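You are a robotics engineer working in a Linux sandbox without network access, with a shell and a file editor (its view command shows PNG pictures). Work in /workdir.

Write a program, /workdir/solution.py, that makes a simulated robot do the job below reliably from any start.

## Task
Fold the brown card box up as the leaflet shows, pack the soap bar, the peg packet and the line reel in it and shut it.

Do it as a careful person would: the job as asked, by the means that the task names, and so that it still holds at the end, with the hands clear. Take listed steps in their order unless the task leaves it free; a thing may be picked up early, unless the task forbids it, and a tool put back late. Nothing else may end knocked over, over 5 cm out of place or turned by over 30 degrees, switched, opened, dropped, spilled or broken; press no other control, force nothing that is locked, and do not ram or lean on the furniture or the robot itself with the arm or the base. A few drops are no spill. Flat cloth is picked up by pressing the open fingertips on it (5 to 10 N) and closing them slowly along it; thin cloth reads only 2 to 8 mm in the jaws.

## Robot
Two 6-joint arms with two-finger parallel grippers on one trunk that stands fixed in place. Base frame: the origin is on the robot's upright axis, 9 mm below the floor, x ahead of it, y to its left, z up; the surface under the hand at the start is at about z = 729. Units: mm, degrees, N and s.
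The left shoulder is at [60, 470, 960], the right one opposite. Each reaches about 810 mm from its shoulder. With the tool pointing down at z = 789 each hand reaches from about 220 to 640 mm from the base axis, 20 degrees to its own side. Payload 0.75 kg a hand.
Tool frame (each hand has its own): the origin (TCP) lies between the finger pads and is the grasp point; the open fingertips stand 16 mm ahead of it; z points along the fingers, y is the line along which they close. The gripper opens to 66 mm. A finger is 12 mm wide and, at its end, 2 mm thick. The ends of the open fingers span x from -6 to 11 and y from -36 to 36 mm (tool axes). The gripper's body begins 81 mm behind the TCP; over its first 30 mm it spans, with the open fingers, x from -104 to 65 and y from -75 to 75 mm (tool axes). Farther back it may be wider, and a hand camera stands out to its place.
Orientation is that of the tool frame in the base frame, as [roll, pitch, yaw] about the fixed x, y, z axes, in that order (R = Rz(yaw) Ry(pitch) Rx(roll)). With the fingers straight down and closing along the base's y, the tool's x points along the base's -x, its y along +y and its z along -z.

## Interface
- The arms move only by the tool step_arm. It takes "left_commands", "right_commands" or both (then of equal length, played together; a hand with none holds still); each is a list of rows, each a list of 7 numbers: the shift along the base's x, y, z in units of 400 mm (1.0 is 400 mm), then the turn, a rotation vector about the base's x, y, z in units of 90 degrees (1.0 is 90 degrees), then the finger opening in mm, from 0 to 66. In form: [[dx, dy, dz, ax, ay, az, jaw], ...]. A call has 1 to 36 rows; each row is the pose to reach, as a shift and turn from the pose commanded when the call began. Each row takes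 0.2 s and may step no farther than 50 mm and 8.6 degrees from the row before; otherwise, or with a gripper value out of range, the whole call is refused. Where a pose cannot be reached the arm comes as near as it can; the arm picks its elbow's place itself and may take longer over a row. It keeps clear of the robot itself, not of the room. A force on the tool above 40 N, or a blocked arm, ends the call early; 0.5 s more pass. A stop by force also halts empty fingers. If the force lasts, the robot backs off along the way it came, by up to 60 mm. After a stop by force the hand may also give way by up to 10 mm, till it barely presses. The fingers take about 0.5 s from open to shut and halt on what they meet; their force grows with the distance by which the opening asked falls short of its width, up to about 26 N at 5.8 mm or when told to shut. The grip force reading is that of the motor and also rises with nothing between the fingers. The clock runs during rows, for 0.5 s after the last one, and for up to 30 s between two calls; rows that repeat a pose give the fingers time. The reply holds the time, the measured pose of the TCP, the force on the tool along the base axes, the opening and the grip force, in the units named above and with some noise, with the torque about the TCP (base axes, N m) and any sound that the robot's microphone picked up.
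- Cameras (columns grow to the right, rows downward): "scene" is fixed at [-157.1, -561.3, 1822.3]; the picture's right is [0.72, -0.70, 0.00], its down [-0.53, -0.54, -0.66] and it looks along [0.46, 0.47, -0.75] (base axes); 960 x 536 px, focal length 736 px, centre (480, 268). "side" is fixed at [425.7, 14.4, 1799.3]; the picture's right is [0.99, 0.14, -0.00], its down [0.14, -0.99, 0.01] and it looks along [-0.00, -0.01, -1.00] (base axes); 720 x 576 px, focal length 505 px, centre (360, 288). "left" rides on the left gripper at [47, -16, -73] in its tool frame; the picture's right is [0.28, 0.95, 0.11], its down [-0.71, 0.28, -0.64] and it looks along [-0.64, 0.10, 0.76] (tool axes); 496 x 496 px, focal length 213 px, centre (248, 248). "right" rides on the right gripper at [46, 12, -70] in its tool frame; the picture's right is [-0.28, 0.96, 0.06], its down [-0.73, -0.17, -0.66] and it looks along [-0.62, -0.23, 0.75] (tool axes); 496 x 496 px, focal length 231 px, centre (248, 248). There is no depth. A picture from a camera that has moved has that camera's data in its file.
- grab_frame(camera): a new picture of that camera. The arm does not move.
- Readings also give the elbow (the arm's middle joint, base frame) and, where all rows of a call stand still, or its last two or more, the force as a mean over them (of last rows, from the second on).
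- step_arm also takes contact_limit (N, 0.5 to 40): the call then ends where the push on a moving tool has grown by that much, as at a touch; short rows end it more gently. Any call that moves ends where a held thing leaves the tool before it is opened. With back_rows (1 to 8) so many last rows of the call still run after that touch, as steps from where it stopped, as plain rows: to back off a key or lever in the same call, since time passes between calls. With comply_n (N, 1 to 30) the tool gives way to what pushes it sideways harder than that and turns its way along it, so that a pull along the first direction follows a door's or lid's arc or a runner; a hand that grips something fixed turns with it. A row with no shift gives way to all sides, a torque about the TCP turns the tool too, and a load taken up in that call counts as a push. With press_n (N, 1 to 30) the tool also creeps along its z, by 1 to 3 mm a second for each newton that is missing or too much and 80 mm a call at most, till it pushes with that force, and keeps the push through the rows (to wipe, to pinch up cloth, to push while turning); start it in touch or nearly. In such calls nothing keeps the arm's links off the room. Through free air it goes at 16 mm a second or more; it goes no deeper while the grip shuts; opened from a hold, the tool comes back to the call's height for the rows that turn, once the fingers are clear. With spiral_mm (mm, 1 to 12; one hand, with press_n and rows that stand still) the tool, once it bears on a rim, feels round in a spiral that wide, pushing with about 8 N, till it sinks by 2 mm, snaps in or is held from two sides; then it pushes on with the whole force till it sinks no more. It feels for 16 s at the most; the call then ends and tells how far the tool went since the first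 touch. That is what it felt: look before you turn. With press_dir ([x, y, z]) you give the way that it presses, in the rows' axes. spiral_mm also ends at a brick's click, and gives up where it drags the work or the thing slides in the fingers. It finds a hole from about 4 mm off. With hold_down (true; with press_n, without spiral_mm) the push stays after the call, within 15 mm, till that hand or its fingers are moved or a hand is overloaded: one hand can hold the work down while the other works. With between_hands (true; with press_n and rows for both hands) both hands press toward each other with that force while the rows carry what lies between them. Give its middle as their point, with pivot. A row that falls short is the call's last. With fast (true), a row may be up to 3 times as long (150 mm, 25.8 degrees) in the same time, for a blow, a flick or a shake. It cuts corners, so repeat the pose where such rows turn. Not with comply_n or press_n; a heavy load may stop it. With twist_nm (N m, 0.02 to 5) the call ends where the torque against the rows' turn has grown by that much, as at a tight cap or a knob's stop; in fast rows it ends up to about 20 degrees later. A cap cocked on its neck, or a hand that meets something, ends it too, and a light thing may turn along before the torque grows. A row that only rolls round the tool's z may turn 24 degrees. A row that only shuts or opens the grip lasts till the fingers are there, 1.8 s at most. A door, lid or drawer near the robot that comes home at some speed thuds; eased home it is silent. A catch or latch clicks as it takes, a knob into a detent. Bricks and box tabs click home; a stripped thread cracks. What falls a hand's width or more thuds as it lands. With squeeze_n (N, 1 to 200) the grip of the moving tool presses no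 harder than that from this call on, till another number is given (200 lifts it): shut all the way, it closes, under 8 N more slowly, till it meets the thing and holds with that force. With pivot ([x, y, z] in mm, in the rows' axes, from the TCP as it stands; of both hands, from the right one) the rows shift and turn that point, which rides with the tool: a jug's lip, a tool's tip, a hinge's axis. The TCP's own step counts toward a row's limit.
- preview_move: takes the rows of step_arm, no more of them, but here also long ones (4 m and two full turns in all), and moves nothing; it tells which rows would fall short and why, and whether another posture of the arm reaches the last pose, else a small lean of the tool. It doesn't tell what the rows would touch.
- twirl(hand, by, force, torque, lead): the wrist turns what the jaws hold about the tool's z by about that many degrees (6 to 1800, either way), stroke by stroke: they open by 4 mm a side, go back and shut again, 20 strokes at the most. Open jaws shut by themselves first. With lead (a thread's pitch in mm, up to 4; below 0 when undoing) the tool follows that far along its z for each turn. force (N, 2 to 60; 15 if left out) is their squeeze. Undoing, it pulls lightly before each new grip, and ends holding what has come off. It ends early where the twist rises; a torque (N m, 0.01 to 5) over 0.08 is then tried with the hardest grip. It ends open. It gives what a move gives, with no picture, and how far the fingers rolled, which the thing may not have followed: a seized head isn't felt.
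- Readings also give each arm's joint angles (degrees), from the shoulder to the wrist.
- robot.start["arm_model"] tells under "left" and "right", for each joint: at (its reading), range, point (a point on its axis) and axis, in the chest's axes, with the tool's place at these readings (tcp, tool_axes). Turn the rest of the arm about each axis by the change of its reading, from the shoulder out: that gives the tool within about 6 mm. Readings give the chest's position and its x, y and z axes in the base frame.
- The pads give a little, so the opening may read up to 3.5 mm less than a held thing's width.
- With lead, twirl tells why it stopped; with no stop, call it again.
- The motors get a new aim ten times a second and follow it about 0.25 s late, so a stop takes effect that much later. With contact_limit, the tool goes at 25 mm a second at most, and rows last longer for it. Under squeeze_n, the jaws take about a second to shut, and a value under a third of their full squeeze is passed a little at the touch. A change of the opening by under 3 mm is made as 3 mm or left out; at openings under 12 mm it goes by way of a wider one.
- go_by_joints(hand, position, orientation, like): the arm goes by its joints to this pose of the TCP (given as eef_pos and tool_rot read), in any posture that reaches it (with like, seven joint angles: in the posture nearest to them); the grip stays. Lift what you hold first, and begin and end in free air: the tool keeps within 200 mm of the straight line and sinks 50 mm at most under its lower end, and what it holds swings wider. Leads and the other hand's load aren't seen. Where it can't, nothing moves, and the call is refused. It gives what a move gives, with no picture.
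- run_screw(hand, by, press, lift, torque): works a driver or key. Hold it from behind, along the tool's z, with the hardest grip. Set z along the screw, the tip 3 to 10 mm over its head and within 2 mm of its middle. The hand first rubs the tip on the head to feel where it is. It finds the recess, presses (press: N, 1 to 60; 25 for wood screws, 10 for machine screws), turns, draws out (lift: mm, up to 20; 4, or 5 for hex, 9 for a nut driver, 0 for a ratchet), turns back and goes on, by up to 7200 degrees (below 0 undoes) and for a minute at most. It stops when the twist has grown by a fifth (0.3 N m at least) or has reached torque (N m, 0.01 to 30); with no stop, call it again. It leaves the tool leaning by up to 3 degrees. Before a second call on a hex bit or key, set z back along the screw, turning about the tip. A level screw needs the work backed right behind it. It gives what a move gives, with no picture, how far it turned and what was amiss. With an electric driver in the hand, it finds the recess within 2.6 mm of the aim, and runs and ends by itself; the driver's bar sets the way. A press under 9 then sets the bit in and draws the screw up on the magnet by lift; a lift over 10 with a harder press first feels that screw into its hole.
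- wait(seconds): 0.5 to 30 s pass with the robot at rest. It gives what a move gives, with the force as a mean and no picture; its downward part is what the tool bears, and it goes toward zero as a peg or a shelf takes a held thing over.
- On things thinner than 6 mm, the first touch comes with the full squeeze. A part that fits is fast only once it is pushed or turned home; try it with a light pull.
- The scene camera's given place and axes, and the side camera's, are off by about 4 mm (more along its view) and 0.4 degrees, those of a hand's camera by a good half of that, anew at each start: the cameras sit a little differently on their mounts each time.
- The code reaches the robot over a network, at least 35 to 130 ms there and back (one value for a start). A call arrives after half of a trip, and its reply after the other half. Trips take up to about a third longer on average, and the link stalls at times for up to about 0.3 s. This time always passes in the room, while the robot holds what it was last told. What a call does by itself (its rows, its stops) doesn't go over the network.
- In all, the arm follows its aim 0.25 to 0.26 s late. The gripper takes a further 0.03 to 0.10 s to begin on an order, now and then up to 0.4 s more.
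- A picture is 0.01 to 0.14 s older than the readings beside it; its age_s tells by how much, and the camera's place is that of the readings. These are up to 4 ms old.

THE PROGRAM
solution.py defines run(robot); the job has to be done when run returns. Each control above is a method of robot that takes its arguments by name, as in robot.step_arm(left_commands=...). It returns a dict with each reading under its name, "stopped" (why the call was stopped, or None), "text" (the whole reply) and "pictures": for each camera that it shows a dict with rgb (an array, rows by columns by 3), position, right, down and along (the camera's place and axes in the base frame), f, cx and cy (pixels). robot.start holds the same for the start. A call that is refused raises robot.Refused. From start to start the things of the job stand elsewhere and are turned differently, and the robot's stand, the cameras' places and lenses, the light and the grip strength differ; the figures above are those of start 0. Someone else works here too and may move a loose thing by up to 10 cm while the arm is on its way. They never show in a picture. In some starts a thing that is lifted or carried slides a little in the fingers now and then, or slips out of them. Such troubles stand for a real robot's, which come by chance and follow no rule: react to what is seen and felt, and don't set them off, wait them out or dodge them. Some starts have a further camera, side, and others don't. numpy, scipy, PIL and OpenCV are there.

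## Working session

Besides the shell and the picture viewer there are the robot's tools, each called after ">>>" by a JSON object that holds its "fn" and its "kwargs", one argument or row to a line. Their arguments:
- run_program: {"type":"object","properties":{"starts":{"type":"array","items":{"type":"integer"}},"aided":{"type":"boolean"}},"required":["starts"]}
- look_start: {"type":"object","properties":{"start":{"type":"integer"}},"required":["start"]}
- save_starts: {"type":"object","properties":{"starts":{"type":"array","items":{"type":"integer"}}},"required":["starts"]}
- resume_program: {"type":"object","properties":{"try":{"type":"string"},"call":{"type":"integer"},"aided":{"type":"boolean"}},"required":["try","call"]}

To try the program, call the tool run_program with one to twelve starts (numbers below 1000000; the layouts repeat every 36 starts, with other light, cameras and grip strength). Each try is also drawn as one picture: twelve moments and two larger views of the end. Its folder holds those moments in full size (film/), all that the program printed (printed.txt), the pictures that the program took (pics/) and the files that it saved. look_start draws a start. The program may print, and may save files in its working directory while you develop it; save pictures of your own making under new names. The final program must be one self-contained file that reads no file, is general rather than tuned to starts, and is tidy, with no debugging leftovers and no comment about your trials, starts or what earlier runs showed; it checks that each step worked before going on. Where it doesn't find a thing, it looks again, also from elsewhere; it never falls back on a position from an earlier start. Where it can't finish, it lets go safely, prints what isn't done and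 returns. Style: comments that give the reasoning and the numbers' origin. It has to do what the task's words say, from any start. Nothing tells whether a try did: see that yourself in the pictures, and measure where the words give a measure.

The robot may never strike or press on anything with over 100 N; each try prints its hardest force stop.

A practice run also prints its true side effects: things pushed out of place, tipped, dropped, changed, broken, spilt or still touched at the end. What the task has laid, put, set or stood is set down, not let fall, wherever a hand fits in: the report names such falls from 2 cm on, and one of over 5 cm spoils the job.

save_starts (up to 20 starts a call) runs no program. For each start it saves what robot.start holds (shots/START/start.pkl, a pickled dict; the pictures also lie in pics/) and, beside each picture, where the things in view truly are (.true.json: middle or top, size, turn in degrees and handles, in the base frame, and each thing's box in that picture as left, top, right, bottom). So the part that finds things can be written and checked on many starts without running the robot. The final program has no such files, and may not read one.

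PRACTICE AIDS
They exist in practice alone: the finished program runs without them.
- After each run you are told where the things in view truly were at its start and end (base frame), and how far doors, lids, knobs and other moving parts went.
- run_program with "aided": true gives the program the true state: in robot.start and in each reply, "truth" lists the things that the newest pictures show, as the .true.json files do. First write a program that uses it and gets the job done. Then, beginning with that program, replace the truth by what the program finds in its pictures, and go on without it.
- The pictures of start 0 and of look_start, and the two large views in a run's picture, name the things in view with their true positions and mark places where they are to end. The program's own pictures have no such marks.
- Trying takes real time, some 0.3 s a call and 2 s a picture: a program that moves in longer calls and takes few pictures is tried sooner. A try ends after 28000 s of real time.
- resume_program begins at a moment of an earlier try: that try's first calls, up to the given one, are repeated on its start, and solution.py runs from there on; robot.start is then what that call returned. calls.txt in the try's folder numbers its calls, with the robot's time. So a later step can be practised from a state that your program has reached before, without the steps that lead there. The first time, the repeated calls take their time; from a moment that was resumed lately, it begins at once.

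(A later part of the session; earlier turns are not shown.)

```bash
cd /workdir && ls && wc -l src/*.py dev.py && cat src/a_base.py src/b_arm.py
```

```text
__pycache__
an1.py
an2.py
an3.py
an4.py
an5.py
an6.py
an7.py
an8.py
build.sh
cal.pkl
dev.py
fake.py
kin.py
last.py
lib.py
mont.py
pics
runs
shots
solution.py
src
start0
state
util.py
v
x
   82 src/a_base.py
  221 src/b_arm.py
  248 src/c_model.py
   36 src/e_fold.py
  177 src/f_job.py
   91 dev.py
  855 total
import cv2
import numpy as np
from scipy import ndimage
from scipy.spatial.transform import Rotation

HANDS = ("left", "right")
X, Y, Z = np.eye(3)


class Failed(Exception):
    """A step could not be done; the text says which."""


# ---------------------------------------------------------------- poses

def unit(v):
    v = np.asarray(v, float)
    return v / np.linalg.norm(v, axis=-1, keepdims=True)


def rot(v):
    """Rotation matrix of a rotation vector (radians)."""
    a = float(np.sqrt(v[0] ** 2 + v[1] ** 2 + v[2] ** 2))
    if a < 1e-12:
        return np.eye(3)
    x, y, z = v[0] / a, v[1] / a, v[2] / a
    k = np.array([[0, -z, y], [z, 0, -x], [-y, x, 0]])
    return np.eye(3) + np.sin(a) * k + (1 - np.cos(a)) * k @ k


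def turn(axis, degrees):
    return rot(np.asarray(axis, float) * np.radians(degrees))


def rotvec(r):
    v = 0.5 * np.array([r[2, 1] - r[1, 2], r[0, 2] - r[2, 0], r[1, 0] - r[0, 1]])
    sin, cos = np.sqrt(v @ v), (r[0, 0] + r[1, 1] + r[2, 2] - 1) / 2
    if cos < -0.99:
        return Rotation.from_matrix(r[:3, :3]).as_rotvec()
    return v * (np.arctan2(sin, cos) / sin if sin > 1e-12 else 1)


def pose(p=(0, 0, 0), r=None):
    t = np.eye(4)
    t[:3, 3] = p
    if r is not None:
        t[:3, :3] = r
    return t


def inverse(t):
    return pose(-t[:3, :3].T @ t[:3, 3], t[:3, :3].T)


def apply(t, points):
    return np.asarray(points, float) @ t[:3, :3].T + t[:3, 3]


def about(point, axis, degrees):
    """The motion that turns things about a line."""
    r = turn(axis, degrees)
    return pose(point - r @ point, r)


def gap(a, b):
    """Shift and rotation vector that lead from pose a to pose b."""
    return b[:3, 3] - a[:3, 3], rotvec(b[:3, :3] @ a[:3, :3].T)


def blend(a, b, f):
    shift, spin = gap(a, b)
    return pose(a[:3, 3] + f * shift, rot(f * spin) @ a[:3, :3])


def heading(v):
    return np.degrees(np.arctan2(v[1], v[0]))


def wrap(degrees, period=360):
    return (degrees + period / 2) % period - period / 2


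# ---------------------------------------------------------------- arms

TIP = np.array([3.5, 0, 16])
JOINTS = [0, 1, 3, 4, 5, 6]     # the third of the seven readings is a dummy
BAND = np.array([0.15, 0.65, 0.33, 0.15, 0.17, 0.2])
STICK = np.array([0.08, 0.25, 0.2, 0.3, 0.3, 0.3])
SAG = np.array([0.16, 0.16, 0.1, 0.47, 0.56, 1.16])


class Arm:
    def __init__(self, start, hand):
        self.hand = hand
        model = start["arm_model"][hand]
        chest = pose(start["chest position"], np.array(start["chest axes"]).T)
        self.at = np.array(model["at"])[JOINTS]
        self.limits = np.array(model["range"])[JOINTS].T + [[3], [-3]]
        self.points = apply(chest, np.array(model["point"])[JOINTS])
        self.axes = unit(np.array(model["axis"])[JOINTS] @ chest[:3, :3].T)
        u, _, v = np.linalg.svd(np.array(model["tool_axes"]).T)
        self.tool = chest @ pose(model["tcp"], u @ v)
        self.shoulder = self.points[1]
        self.error = np.zeros(N_ERROR)
        self.jaw = 66.0
        self.push = np.zeros(3)
        self.read(start)
        self.lead = 0.18 * SAG * self.loads(self.q)
        self.command = self.order(self.q, self.lead)
        self.aim = self.q.copy()

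    def chain(self, q):
        t, axes, points = np.eye(4), [], []
        for axis, point, angle in zip(self.axes, self.points, q - self.at):
            t = t @ about(point, axis, angle)
            axes.append(t[:3, :3] @ axis)
            points.append(t[:3, :3] @ point + t[:3, 3])
        return t @ self.tool, np.array(axes), np.array(points)

    def solve(self, goal, q):
        q = np.array(q, float)
        for _ in range(40):
            t, axes, points = self.chain(q)
            shift, spin = gap(t, goal)
            miss = np.r_[shift, 200 * spin]
            if miss @ miss < 1e-3:
                break
            jac = np.c_[np.cross(axes, t[:3, 3] - points), 200 * axes].T
            step = np.degrees(np.linalg.solve(jac.T @ jac + 25 * np.eye(6), jac.T @ miss))
            q = np.clip(q + step * min(1, 20 / abs(step).max()), *self.limits)
        return q, np.sqrt(miss @ miss)

    def read(self, reply):
        h = self.hand
        self.reading = pose(reply[h + "_eef_pos"], Rotation.from_euler("xyz", reply[h + "_tool_rot"], degrees=True).as_matrix())
        self.q = np.array(reply[h + "_joint angles"])[JOINTS]
        t, axes, points = self.chain(self.q)
        shift, spin = gap(t, self.reading)
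        jac = np.c_[np.cross(axes, t[:3, 3] - points), 60 * axes].T
        self.q += np.degrees(np.linalg.solve(jac.T @ jac + 3600 * np.eye(6), jac.T @ np.r_[shift, 60 * spin]))
        self.opening = reply[h + "_finger_gap"]
        self.force = np.array(reply.get(h + "_mean force", reply[h + "_force"]))

    def loads(self, q):
        """Gravity's moment about each joint, in N m, for rough link weights."""
        t, axes, points = self.chain(q)
        out = np.zeros(6)
        for place, newtons, joints in ((points[2], 8, 2), (points[4], 5, 3), (apply(t, [-10, 0, -110]), 8, 6)):
            arm = place - points[:joints]
            out[:joints] += newtons * (arm[:, 0] * axes[:joints, 1] - arm[:, 1] * axes[:joints, 0]) / 1000
        return out

    def slack(self, q, error=None):
        error = self.error if error is None else error
        return error[:6] + error[6:12] * self.loads(q)

    def true(self, q=None):
        q = self.q if q is None else q
        return self.chain(q + self.slack(q))[0]

    def joints_for(self, goal, q):
        real, miss = self.solve(goal, q + self.slack(q))
        return real - self.slack(real - self.slack(real)), miss

    def posture(self, goal):
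        """Joint angles for a pose, with the wrist bent downward."""
        waist = -heading(goal[:3, 3] - 180 * goal[:3, 2] - self.shoulder)
        q = np.array([waist, 30, 90, 0, 55, 0.0])
        q[5] = np.clip(np.degrees(gap(self.chain(q)[0], goal)[1] @ self.chain(q)[1][5]), -165, 165)
        return self.joints_for(goal, q)

    def strain(self, goals, floor):
        """How awkward a run of poses is: near the joints' limits, a straight wrist or the deck."""
        q, _ = self.posture(goals[0][0])
        worst = 0
        for goal, _ in goals:
            q, miss = self.joints_for(goal, q)
            hull = apply(goal, HULL)
            room = min(np.maximum(hull[:, 0] - DECK_X, hull[:, 2] - DECK_Z).min(), hull[:, 2].min() - floor - 10)
            margin = np.minimum(q - self.limits[0], self.limits[1] - q).min()
            worst = max(worst, 100 * (miss > 1) + max(0, 12 - margin) + max(0, 30 - abs(q[4])) + 5 * max(0, 5 - room))
        return worst

    def order(self, q, lead):
        t, axes, points = self.chain(q)
        pushing = np.cross(axes, apply(t, TIP) - points) @ self.push / 1000
        lead = np.where(lead * pushing < -0.2, 0, lead)
        return self.chain(q + lead + SAG * (1.45 * pushing - self.loads(q)))[0]

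    def band(self, q):
        band = BAND.copy()
        band[1] += 0.07 * abs(self.loads(q)[1])
        return band


N_ERROR = 12


class Hands:
    def __init__(self, robot):
        self.robot = robot
        self.arms = {h: Arm(robot.start, h) for h in HANDS}
        self.left, self.right = self.arms["left"], self.arms["right"]
        self.reply = robot.start

    def route(self, arm, goals, pace):
        """Joint angles and jaw openings, row by row, through a list of (pose, opening)."""
        q, jaw, rows = arm.aim, arm.jaw, []
        here = arm.true(q)
        for goal in goals:
            goal, opening = goal if isinstance(goal, tuple) else (goal, jaw)
            shift, spin = gap(here, goal)
            n = int(max(1, np.ceil(np.linalg.norm(shift) / pace - 0.05), np.ceil(np.degrees(np.linalg.norm(spin)) / min(7, 1.5 + pace / 3))))
            for i in range(1, n + 1):
                q, miss = arm.joints_for(blend(here, goal, i / n), q)
                if miss > 3 and i == n:
                    raise Failed(f"the {arm.hand} arm does not reach {goal[:3, 3].round()} {q.round()}")
                rows.append((q, jaw + (opening - jaw) * i / n))
            here, jaw = goal, opening
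        return rows

    def move(self, pace=30, free=HANDS, rest=1, options=None, **goals):
        routes = {h: self.route(self.arms[h], g if isinstance(g, list) else [g], pace) for h, g in goals.items()}
        return self.play(routes, free, rest, options)

    def travel(self, hand, goal, height):
        """Rise to a height, swing over by the joints and come down on the goal."""
        arm = self.arms[hand]
        here, (there, jaw) = arm.true(arm.aim), goal
        over = [pose(max(0, height - t[2, 3]) * Z) @ t for t in (here, there)]
        rows = self.route(arm, over[:1], 35)
        end, miss = arm.posture(there)
        if miss > 3:
            raise Failed(f"the {hand} arm does not reach {there[:3, 3].round()}")
        down = [end]
        steps = int((over[1][2, 3] - there[2, 3]) / 30) + 1
        for i in range(steps):
            down.append(arm.joints_for(blend(there, over[1], (i + 1) / steps), down[-1])[0])
        first, last = rows[-1][0], down.pop()
        n = int(max(abs(last - first).max() / 7.5, np.linalg.norm(gap(*over)[0]) / 40)) + 1
        rows += [(first + (last - first) * (i + 1) / n, jaw) for i in range(n)] + [(q, jaw) for q in down[::-1]]
        return self.play({hand: rows})

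    def play(self, routes, free=HANDS, rest=1, options=None):
        n = max(len(r) for r in routes.values())
        state = {h: (self.arms[h].aim, self.arms[h].lead, self.arms[h].jaw) for h in routes}
        plan = {h: [] for h in routes}
        for i in range(n):
            new, pause = {}, False
            for h, route in routes.items():
                arm = self.arms[h]
                q0, lead0, _ = state[h]
                q, jaw = route[min(i, len(route) - 1)]
                band = arm.band(q)
                lead = np.clip(lead0 + 20 * (q - q0), -band, band)
                pause |= abs(lead - lead0)[1] > 1.0 and not arm.push.any()
                new[h] = (q, lead, jaw)
            for h in routes:
                q, lead, jaw = new[h]
                if pause:
                    plan[h].append((self.arms[h].order(state[h][0], lead), state[h][2]))
                plan[h].append((self.arms[h].order(q, lead), jaw))
            state = new
        rows = {h: [(self.arms[h].command, self.arms[h].jaw)] for h in routes}
        for step in zip(*plan.values()):
            gaps = [gap(rows[h][-1][0], t) for h, (t, _) in zip(plan, step)]
            parts = int(max(max(np.linalg.norm(s) / 49, np.degrees(np.linalg.norm(w)) / 8.4) for s, w in gaps)) + 1
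            for h, (t, jaw) in zip(plan, step):
                last = rows[h][-1][0]
                rows[h] += [(blend(last, t, (k + 1) / parts), jaw) for k in range(parts)]
        rows = {h: r[1:] + r[-1:] * rest for h, r in rows.items()}
        total = len(next(iter(rows.values())))
        self.heard = ""
        last = 0
        while last < total:
            first, last = last, last + 1
            while last < min(total, first + 36) and all(np.linalg.norm(gap(self.arms[h].command, rows[h][last][0])[1]) < 2.8 for h in rows):
                last += 1
            call = dict(options or {})
            for h in rows:
                arm, part = self.arms[h], rows[h][first:last]
                call[h + "_commands"] = [[*map(float, np.r_[gap(arm.command, t)[0] / 400, gap(arm.command, t)[1] / (np.pi / 2)]), float(jaw)] for t, jaw in part]
                arm.command, arm.jaw = part[-1]
            self.reply = self.robot.step_arm(**call)
            self.heard += " ".join(l for l in self.reply["text"].splitlines() if "click" in l or "sound" in l or "thud" in l)
            if "short" in self.reply["text"] or self.reply["stopped"]:
                print("MOVE", self.reply["t"], self.reply["stopped"], [l for l in self.reply["text"].splitlines() if "short" in l])
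            if self.reply["stopped"]:
                break
        for h, arm in self.arms.items():
            arm.read(self.reply)
            if h in routes:
                arm.aim, arm.lead = state[h][:2]
                if self.reply["stopped"]:
                    arm.aim, arm.lead = arm.q.copy(), np.zeros(6)
                elif h in free:
                    band = arm.band(arm.q) + STICK
                    arm.lead = np.clip(arm.aim + arm.lead - arm.q, -band, band)
                    arm.aim = arm.q.copy()
                arm.command = arm.order(arm.aim, arm.lead)
        return self.reply["stopped"]
```

```bash
cd /workdir && cat src/c_model.py src/e_fold.py
```

```text
# ---------------------------------------------------------------- the blank

CARD = 2.8
HALF_U, HALF_V, WALL = 96.6, 89.1, 51.1
EAR_V = 85.7


def mirrored(half):
    return half + [(-u, v) for u, v in half[::-1]]


def die_cut():
    """name: (parent, point of the crease, its axis, outline), in the flat blank's frame."""
    cut = {
        "base": (None, (0, 0), X, mirrored([(96.6, -89.1), (96.6, 89.1)])),
        "front": ("base", (0, -89.1), -X, mirrored([(98, -140.2), (98, -96), (96.6, -89.1)])),
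        "top": ("front", (0, -140.2), -X, mirrored([(93.5, -147), (93.5, -140.2)])),
        "inner": ("top", (0, -147), -X, mirrored([(36, -196.7), (38, -200), (70, -200), (72, -196.7), (91, -196.7), (93.5, -147)])),
        "back": ("base", (0, 89.1), X, mirrored([(96.6, 89.1), (96.6, 140.2)])),
        "lid": ("back", (0, 140.2), X, mirrored([(92.1, 140.2), (92.1, 308.6)])),
        "flap": ("lid", (0, 308.6), X, mirrored([(87.5, 308.6), (75.4, 351)])),
    }
    for s in (-1, 1):
        cut["side", s] = ("base", (s * 96.6, 0), -s * Y, [(s * u, v) for u, v in [(96.6, -85.7), (147.7, -85.7), (147.7, 85.7), (96.6, 85.7)]])
        cut["wing", s] = ("lid", (s * 92.1, 224), -s * Y, [(s * u, v) for u, v in [(92.1, 146), (103, 149), (113, 156.5), (122, 167), (135, 193), (135, 284.8), (92.1, 301.5)]])
        for e in (-1, 1):
            cut["ear", s, e] = (("side", s), (s * 122, e * 85.7), e * X, [(s * u, e * v) for u, v in [(99.7, 85.7), (146, 85.7), (146, 125.5), (136, 145 - 0.7 * e), (99.7, 145 - 0.7 * e)]])
    return cut


CUT = die_cut()
PANELS = list(CUT)
SLOTS = [[(s * 36, -85.0), (s * 72, -85.0), (s * 72, -79.8), (s * 36, -79.8)] for s in (-1, 1)]


def inside(outline, points):
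    """Which of the points (n by 2) lie in a polygon."""
    a = np.asarray(outline, float)
    b = np.roll(a, -1, 0)
    u, v = points[:, :1], points[:, 1:2]
    cross = (a[:, 1] > v) != (b[:, 1] > v)
    at = a[:, 0] + (v - a[:, 1]) * (b[:, 0] - a[:, 0]) / (b[:, 1] - a[:, 1] + 1e-12)
    return (cross & (u < at)).sum(1) % 2 == 1


def edge_samples(spacing=7):
    """Points on the cut edges and creases: panel number, place, outward normal, is it a crease."""
    rows = []
    for k, name in enumerate(PANELS):
        _, point, axis, outline = CUT[name]
        for ring in [outline] + (SLOTS if name == "base" else []):
            ring, hole = np.array(ring, float), ring is not outline
            for a, b in zip(ring, np.roll(ring, -1, 0)):
                n = int(np.linalg.norm(b - a) / spacing)
                if n == 0:
                    continue
                places = a + (b - a) * ((np.arange(n) + 0.5) / n)[:, None]
                out = unit([b[1] - a[1], a[0] - b[0]])
                if inside(ring, places[:1] + 0.1 * out)[0] != hole:
                    out = -out
                for p in places:
                    beyond = [other for other in PANELS if other != name and inside(CUT[other][3], (p + 0.3 * out)[None])[0]]
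                    if not beyond or beyond[0] == CUT[name][0]:
                        rows.append((k, *p, 0, *out, 0, bool(beyond)))
    rows = np.array(rows)
    return rows[:, 0].astype(int), rows[:, 1:4], rows[:, 4:7], rows[:, 7] > 0


EDGE_PANEL, EDGE_PLACE, EDGE_OUT, EDGE_CREASE = edge_samples()


def frames(angles):
    """Pose of each panel in the box's frame, for crease angles given by name."""
    out = {None: np.eye(4)}
    for name, (parent, point, axis, _) in CUT.items():
        angle = angles.get(name, 0)
        out[name] = out[parent] @ about(np.array([*point, 0.0]), axis, angle) if angle else out[parent]
    return out


# ---------------------------------------------------------------- pictures

class View:
    def __init__(self, picture):
        self.rgb = np.ascontiguousarray(picture["rgb"])
        u, _, v = np.linalg.svd(np.array([picture["right"], picture["down"], picture["along"]], float).T)
        self.given = pose(picture["position"], u @ v)
        self.place = self.given.copy()
        self.f, self.centre = picture["f"], np.array([picture["cx"], picture["cy"]]) - 0.5
        r, g, b = cv2.split(np.log(self.rgb.astype(np.float32) + 12))
        self.tones = cv2.merge([(r + g + b) / 3, r - g, (r + g) / 2 - b])
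        light = cv2.GaussianBlur(self.rgb[..., 0], (0, 0), 1)
        dark = (light < 0.36 * np.percentile(light, 85)).astype(np.uint8)
        self.dark = cv2.dilate(cv2.morphologyEx(dark, cv2.MORPH_OPEN, np.ones((7, 7), np.uint8)), np.ones((7, 7), np.uint8))

    def project(self, points, place=None):
        p = apply(inverse(self.place if place is None else place), points)
        return self.centre + self.f * p[..., :2] / np.maximum(p[..., 2:], 5)

    def cast(self, pixels, z):
        """Where the pixels' rays meet the level plane at height z."""
        pixels = np.asarray(pixels, float)
        rays = np.concatenate([(pixels - self.centre) / self.f, np.ones_like(pixels[..., :1])], -1) @ self.place[:3, :3].T
        return self.place[:3, 3] + rays * (z - self.place[2, 3]) / np.minimum(rays[..., 2:], -1e-3)


def sample(image, pixels, outside=0):
    flat = pixels.reshape(len(pixels), -1, 2).astype(np.float32)
    got = cv2.remap(image, flat[..., 0], flat[..., 1], cv2.INTER_LINEAR, borderMode=cv2.BORDER_CONSTANT, borderValue=outside)
    return got.reshape(pixels.shape[:-1] + image.shape[2:])


def hidden(points, eye, panels, own=None):
    """Which points a panel hides from the eye."""
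    out = np.zeros(len(points), bool)
    for k, name in enumerate(PANELS):
        back = inverse(panels[k])
        e, p = apply(back, eye), apply(back, points)
        test = np.flatnonzero((p[:, 2] * np.sign(e[2]) < -0.5) & (own != k))
        hit = p[test] + (e - p[test]) * (p[test, 2] / (p[test, 2] - e[2]))[:, None]
        out[test] |= inside(CUT[name][3], hit)
    return out


def panel_poses(box, angles):
    f = frames(angles)
    return np.array([box @ f[name] for name in PANELS])


class Edges:
    """The box's edges that a view should show, and how well the picture backs each at each sideways offset."""

    def __init__(self, view, place, panels, reach, skip=()):
        eye = place[:3, 3]
        t = panels[EDGE_PANEL]
        mid = np.einsum("nij,nj->ni", t[:, :3, :3], EDGE_PLACE) + t[:, :3, 3]
        out, up = np.einsum("nij,nj->ni", t[:, :3, :3], EDGE_OUT), t[:, :3, 2]
        sight = unit(eye - mid)
        face = np.sign((sight * up).sum(1))
        pixel = view.project(mid, place)
        along = view.project(mid + np.cross(up, out), place) - pixel
        scale = np.linalg.norm(along, axis=1) + 1e-9
        along /= scale[:, None]
        normal = along[:, ::-1] * [1, -1]
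        across = ((view.project(mid + out, place) - pixel) * normal).sum(1)
        thick = abs(((view.project(mid + up, place) - pixel) * normal).sum(1)) * CARD
        parent = panels[[PANELS.index(CUT[n][0] or n) for n in PANELS]][EDGE_PANEL][:, :3, 2]
        bent = EDGE_CREASE & ((parent * up).sum(1) < 0.94)
        rim = ~EDGE_CREASE & ((sight * out).sum(1) > 0) & (thick > 0.35)
        lift = np.where(rim, 0, face * CARD / 2)
        self.local = EDGE_PLACE + lift[:, None] * Z
        pixel = view.project(mid + up * lift[:, None], place)
        size = view.rgb.shape[1::-1]
        keep = (apply(inverse(place), mid)[:, 2] > 25) & (pixel > 3).all(1) & (pixel < np.subtract(size, 4)).all(1)
        keep &= ~np.isin(EDGE_PANEL, [PANELS.index(n) for n in skip])
        keep &= ~EDGE_CREASE | bent | ((abs(across) > 0.3) & (face > 0))
        keep[keep] = ~hidden((mid + 2 * sight)[keep], eye, panels, EDGE_PANEL[keep])
        keep &= sample(view.dark, pixel[None], 1)[0] == 0
        self.index = np.flatnonzero(keep)
        self.view, self.reach = view, reach
        self.local, self.panel, self.pixel, self.normal = self.local[keep], EDGE_PANEL[keep], pixel[keep], normal[keep]
        self.weight = np.clip(scale[keep] * 7 / 6, 0.3, 1)
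        self.offsets = np.arange(-reach, reach + 1.0)
        if not keep.any():
            self.score = np.zeros((0, len(self.offsets)))
            return
        rim, bent, crease = rim[keep], bent[keep], EDGE_CREASE[keep]
        span = np.arange(-reach - 9, reach + 10.0)
        run = np.linspace(-1, 1, 7) * np.clip(3.5 * scale[keep], 3, 7)[:, None]
        grid = self.pixel[:, None, None] + span[:, None, None] * self.normal[:, None, None] + run[:, None, :, None] * along[keep][:, None, None]
        profile = sample(view.tones, grid).mean(2)
        blind = ndimage.maximum_filter1d(sample(view.dark, grid, 1).max(2), 5, 1) > 0
        slope = ndimage.gaussian_filter1d(profile, 1.2, 1, order=1)
        step = np.sqrt(((slope / [0.016, 0.0045, 0.008]) ** 2).sum(2))
        width = np.where(crease, 1.7 * abs(across[keep]), 0.5 * thick[keep])
        ridge = np.zeros_like(step)
        sigmas = np.array([1.0, 1.5, 2.2, 3.2])
        nearest = abs(np.log(width[:, None] / sigmas + 1e-9)).argmin(1)
        for k, sigma in enumerate(sigmas):
            line = profile[nearest == k, :, 0]
            smooth = ndimage.gaussian_filter1d(line, 0.7 * sigma, 1)
            d = int(round(2.2 * sigma))
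            left, right = np.roll(smooth, d, 1) - smooth, np.roll(smooth, -d, 1) - smooth
            ridge[nearest == k] = np.maximum(0, np.minimum((left + right) / 2, 2 * np.minimum(left, right)))
        raw = np.where((crease & ~bent)[:, None], ridge / 0.022, np.where(rim[:, None], np.maximum(ridge / 0.04, np.minimum(0.6 * step, 1.5 + 0.02 * step)), step))
        raw = ndimage.gaussian_filter1d(raw, 0.6, 1)
        score = raw ** 2 / (raw ** 2 + 3) * (raw / (ndimage.maximum_filter1d(raw, 7, 1) + 1e-6)) ** 4
        self.score = np.where(blind, 0.1, score)[:, 9:-9]

    def shift(self, place, panels):
        t = panels[self.panel]
        points = np.einsum("nij,nj->ni", t[:, :3, :3], self.local) + t[:, :3, 3]
        return ((self.view.project(points, place) - self.pixel) * self.normal).sum(1)


def align(views, scene, spread, skip=(), search=True, x=None):
    """Fit numbers x (prior: zero, give or take spread) so that the edges of scene(x) lie on those in the views.

    scene(x) gives the cameras' poses and the panels' poses.
    """
    spread = np.asarray(spread, float)
    n = len(spread)
    x = np.zeros(n) if x is None else np.asarray(x) / spread
    rng = np.random.default_rng(0)
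    for reach in (36, 10, 6) if search else (10, 6):
        places, panels = scene(x * spread)
        edges = [Edges(v, p, panels, reach, skip) for v, p in zip(views, places)]
        columns = []
        for k in range(n):
            places, panels = scene((x + 0.01 * np.eye(n)[k]) * spread)
            columns.append(np.concatenate([e.shift(p, panels) for e, p in zip(edges, places)]) / 0.01)
        jac = np.array(columns).T
        score, weight = np.concatenate([e.score for e in edges]), np.concatenate([e.weight for e in edges])
        if len(score) < 10:
            return x * spread, np.diag(spread ** 2), 0.0
        offsets, rows = edges[0].offsets, np.arange(len(score))
        d = np.zeros(n)
        if reach > 10:
            crowd = rng.normal(size=(600, n))
            crowd[0] = 0
            for blur in (6, 6, 4, 4, 2.5, 2.5, 1.5, 1.5):
                soft = ndimage.gaussian_filter1d(score, blur, 1, mode="nearest") * blur ** 0.5
                soft = (soft - soft.mean(1, keepdims=True)) * weight[:, None]
                soft[:, [0, -1]] = 0
                at = np.clip(np.rint(crowd @ jac.T).astype(int) + reach, 0, 2 * reach)
                merit = soft[rows, at].sum(1) - 0.25 * ((x + crowd) ** 2).sum(1)
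                best = crowd[np.argsort(-merit)[:30]]
                shape = np.linalg.cholesky(np.linalg.inv(n * jac.T @ jac / len(jac) / blur ** 2 + 4 * np.eye(n)))
                crowd = np.r_[best, np.repeat(best, 15, 0) + rng.normal(size=(450, n)) @ shape.T]
            d = best[0]
        for sigma in {36: (3, 2.5, 2, 2), 10: (3, 2.5, 2, 2, 1.5, 1.5), 6: (1.5, 1.5, 1.2, 1.2, 1.2, 1.2)}[reach]:
            near = score * np.exp(-0.5 * ((offsets - (jac @ d)[:, None]) / sigma) ** 2)
            total = near.sum(1)
            trust = 0.5 * weight * total ** 2 / (total ** 2 + 0.3) / sigma ** 2
            info = jac.T @ (jac * trust[:, None]) + np.eye(n)
            d = np.linalg.solve(info, jac.T @ (trust * (near @ offsets) / (total + 1e-9)) - x)
        x = x + d
    support = (weight * np.minimum(total, 1)).sum() / (weight.sum() + 5)
    return x * spread, np.linalg.inv(info) * np.outer(spread, spread), support


def nudge(t, x, centre=None):
    """Pose t shifted by x[:3] (mm) and turned by x[3:6] (degrees, base axes) about a centre."""
    centre = t[:3, 3] if centre is None else centre
    r = rot(np.radians(x[3:6]))
    return pose(centre + x[:3] - r @ centre, r) @ t


# ---------------------------------------------------------------- hand poses at a crease

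DECK_X, DECK_Z = 178, 842
HULL = np.array([[x, y, z] for x in (-15, 15) for y in (-75, 75) for z in (-75, -100)]
                + [[-115, y, z] for y in (-30, 30) for z in (-93, -145)] + [[67, y, -73] for y in (-25, 25)]
                + [[x, y, -170] for x in (-35, 35) for y in (-35, 35)], float)


def polar(r, degrees, off=0.0):
    """A point r along a flap that stands at this angle and off to its outer side: (outward, up) from the crease."""
    a = np.radians(degrees)
    return np.array([r * np.cos(a) + off * np.sin(a), r * np.sin(a) - off * np.cos(a)])


class Crease:
    """Hand poses in the plane across a crease."""

    def __init__(self, box, angles, name, along=0.0, tilt=0.0, flip=1):
        parent, point, axis, _ = CUT[name]
        out = np.cross(Z, axis)
        self.frame = box @ frames(angles)[parent] @ pose(np.array([*point, 0]) + along * abs(axis), np.array([axis, out, Z]).T)
        self.rest = turn(Y, tilt) @ np.diag([-flip, flip, -1.0])
        self.flip = flip
        self.corner = 3.7 - 4.7 * np.clip(self.rest[2, 0] * 20, -1, 1)

    def hand(self, point, lean, opening, tip=0, jaw=None):
        """The outer (1) or inner (-1) fingertip, or their middle, at a point; the hand leans inward."""
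        r = turn(X, lean) @ self.rest
        t = self.frame @ pose([0, *point] - r @ [self.corner, tip * self.flip * opening / 2, 16], r)
        return t, float(np.clip(opening if jaw is None else jaw, 0, 66))


def lifted(goal, by):
    return pose(by * Z) @ goal[0], goal[1]
```

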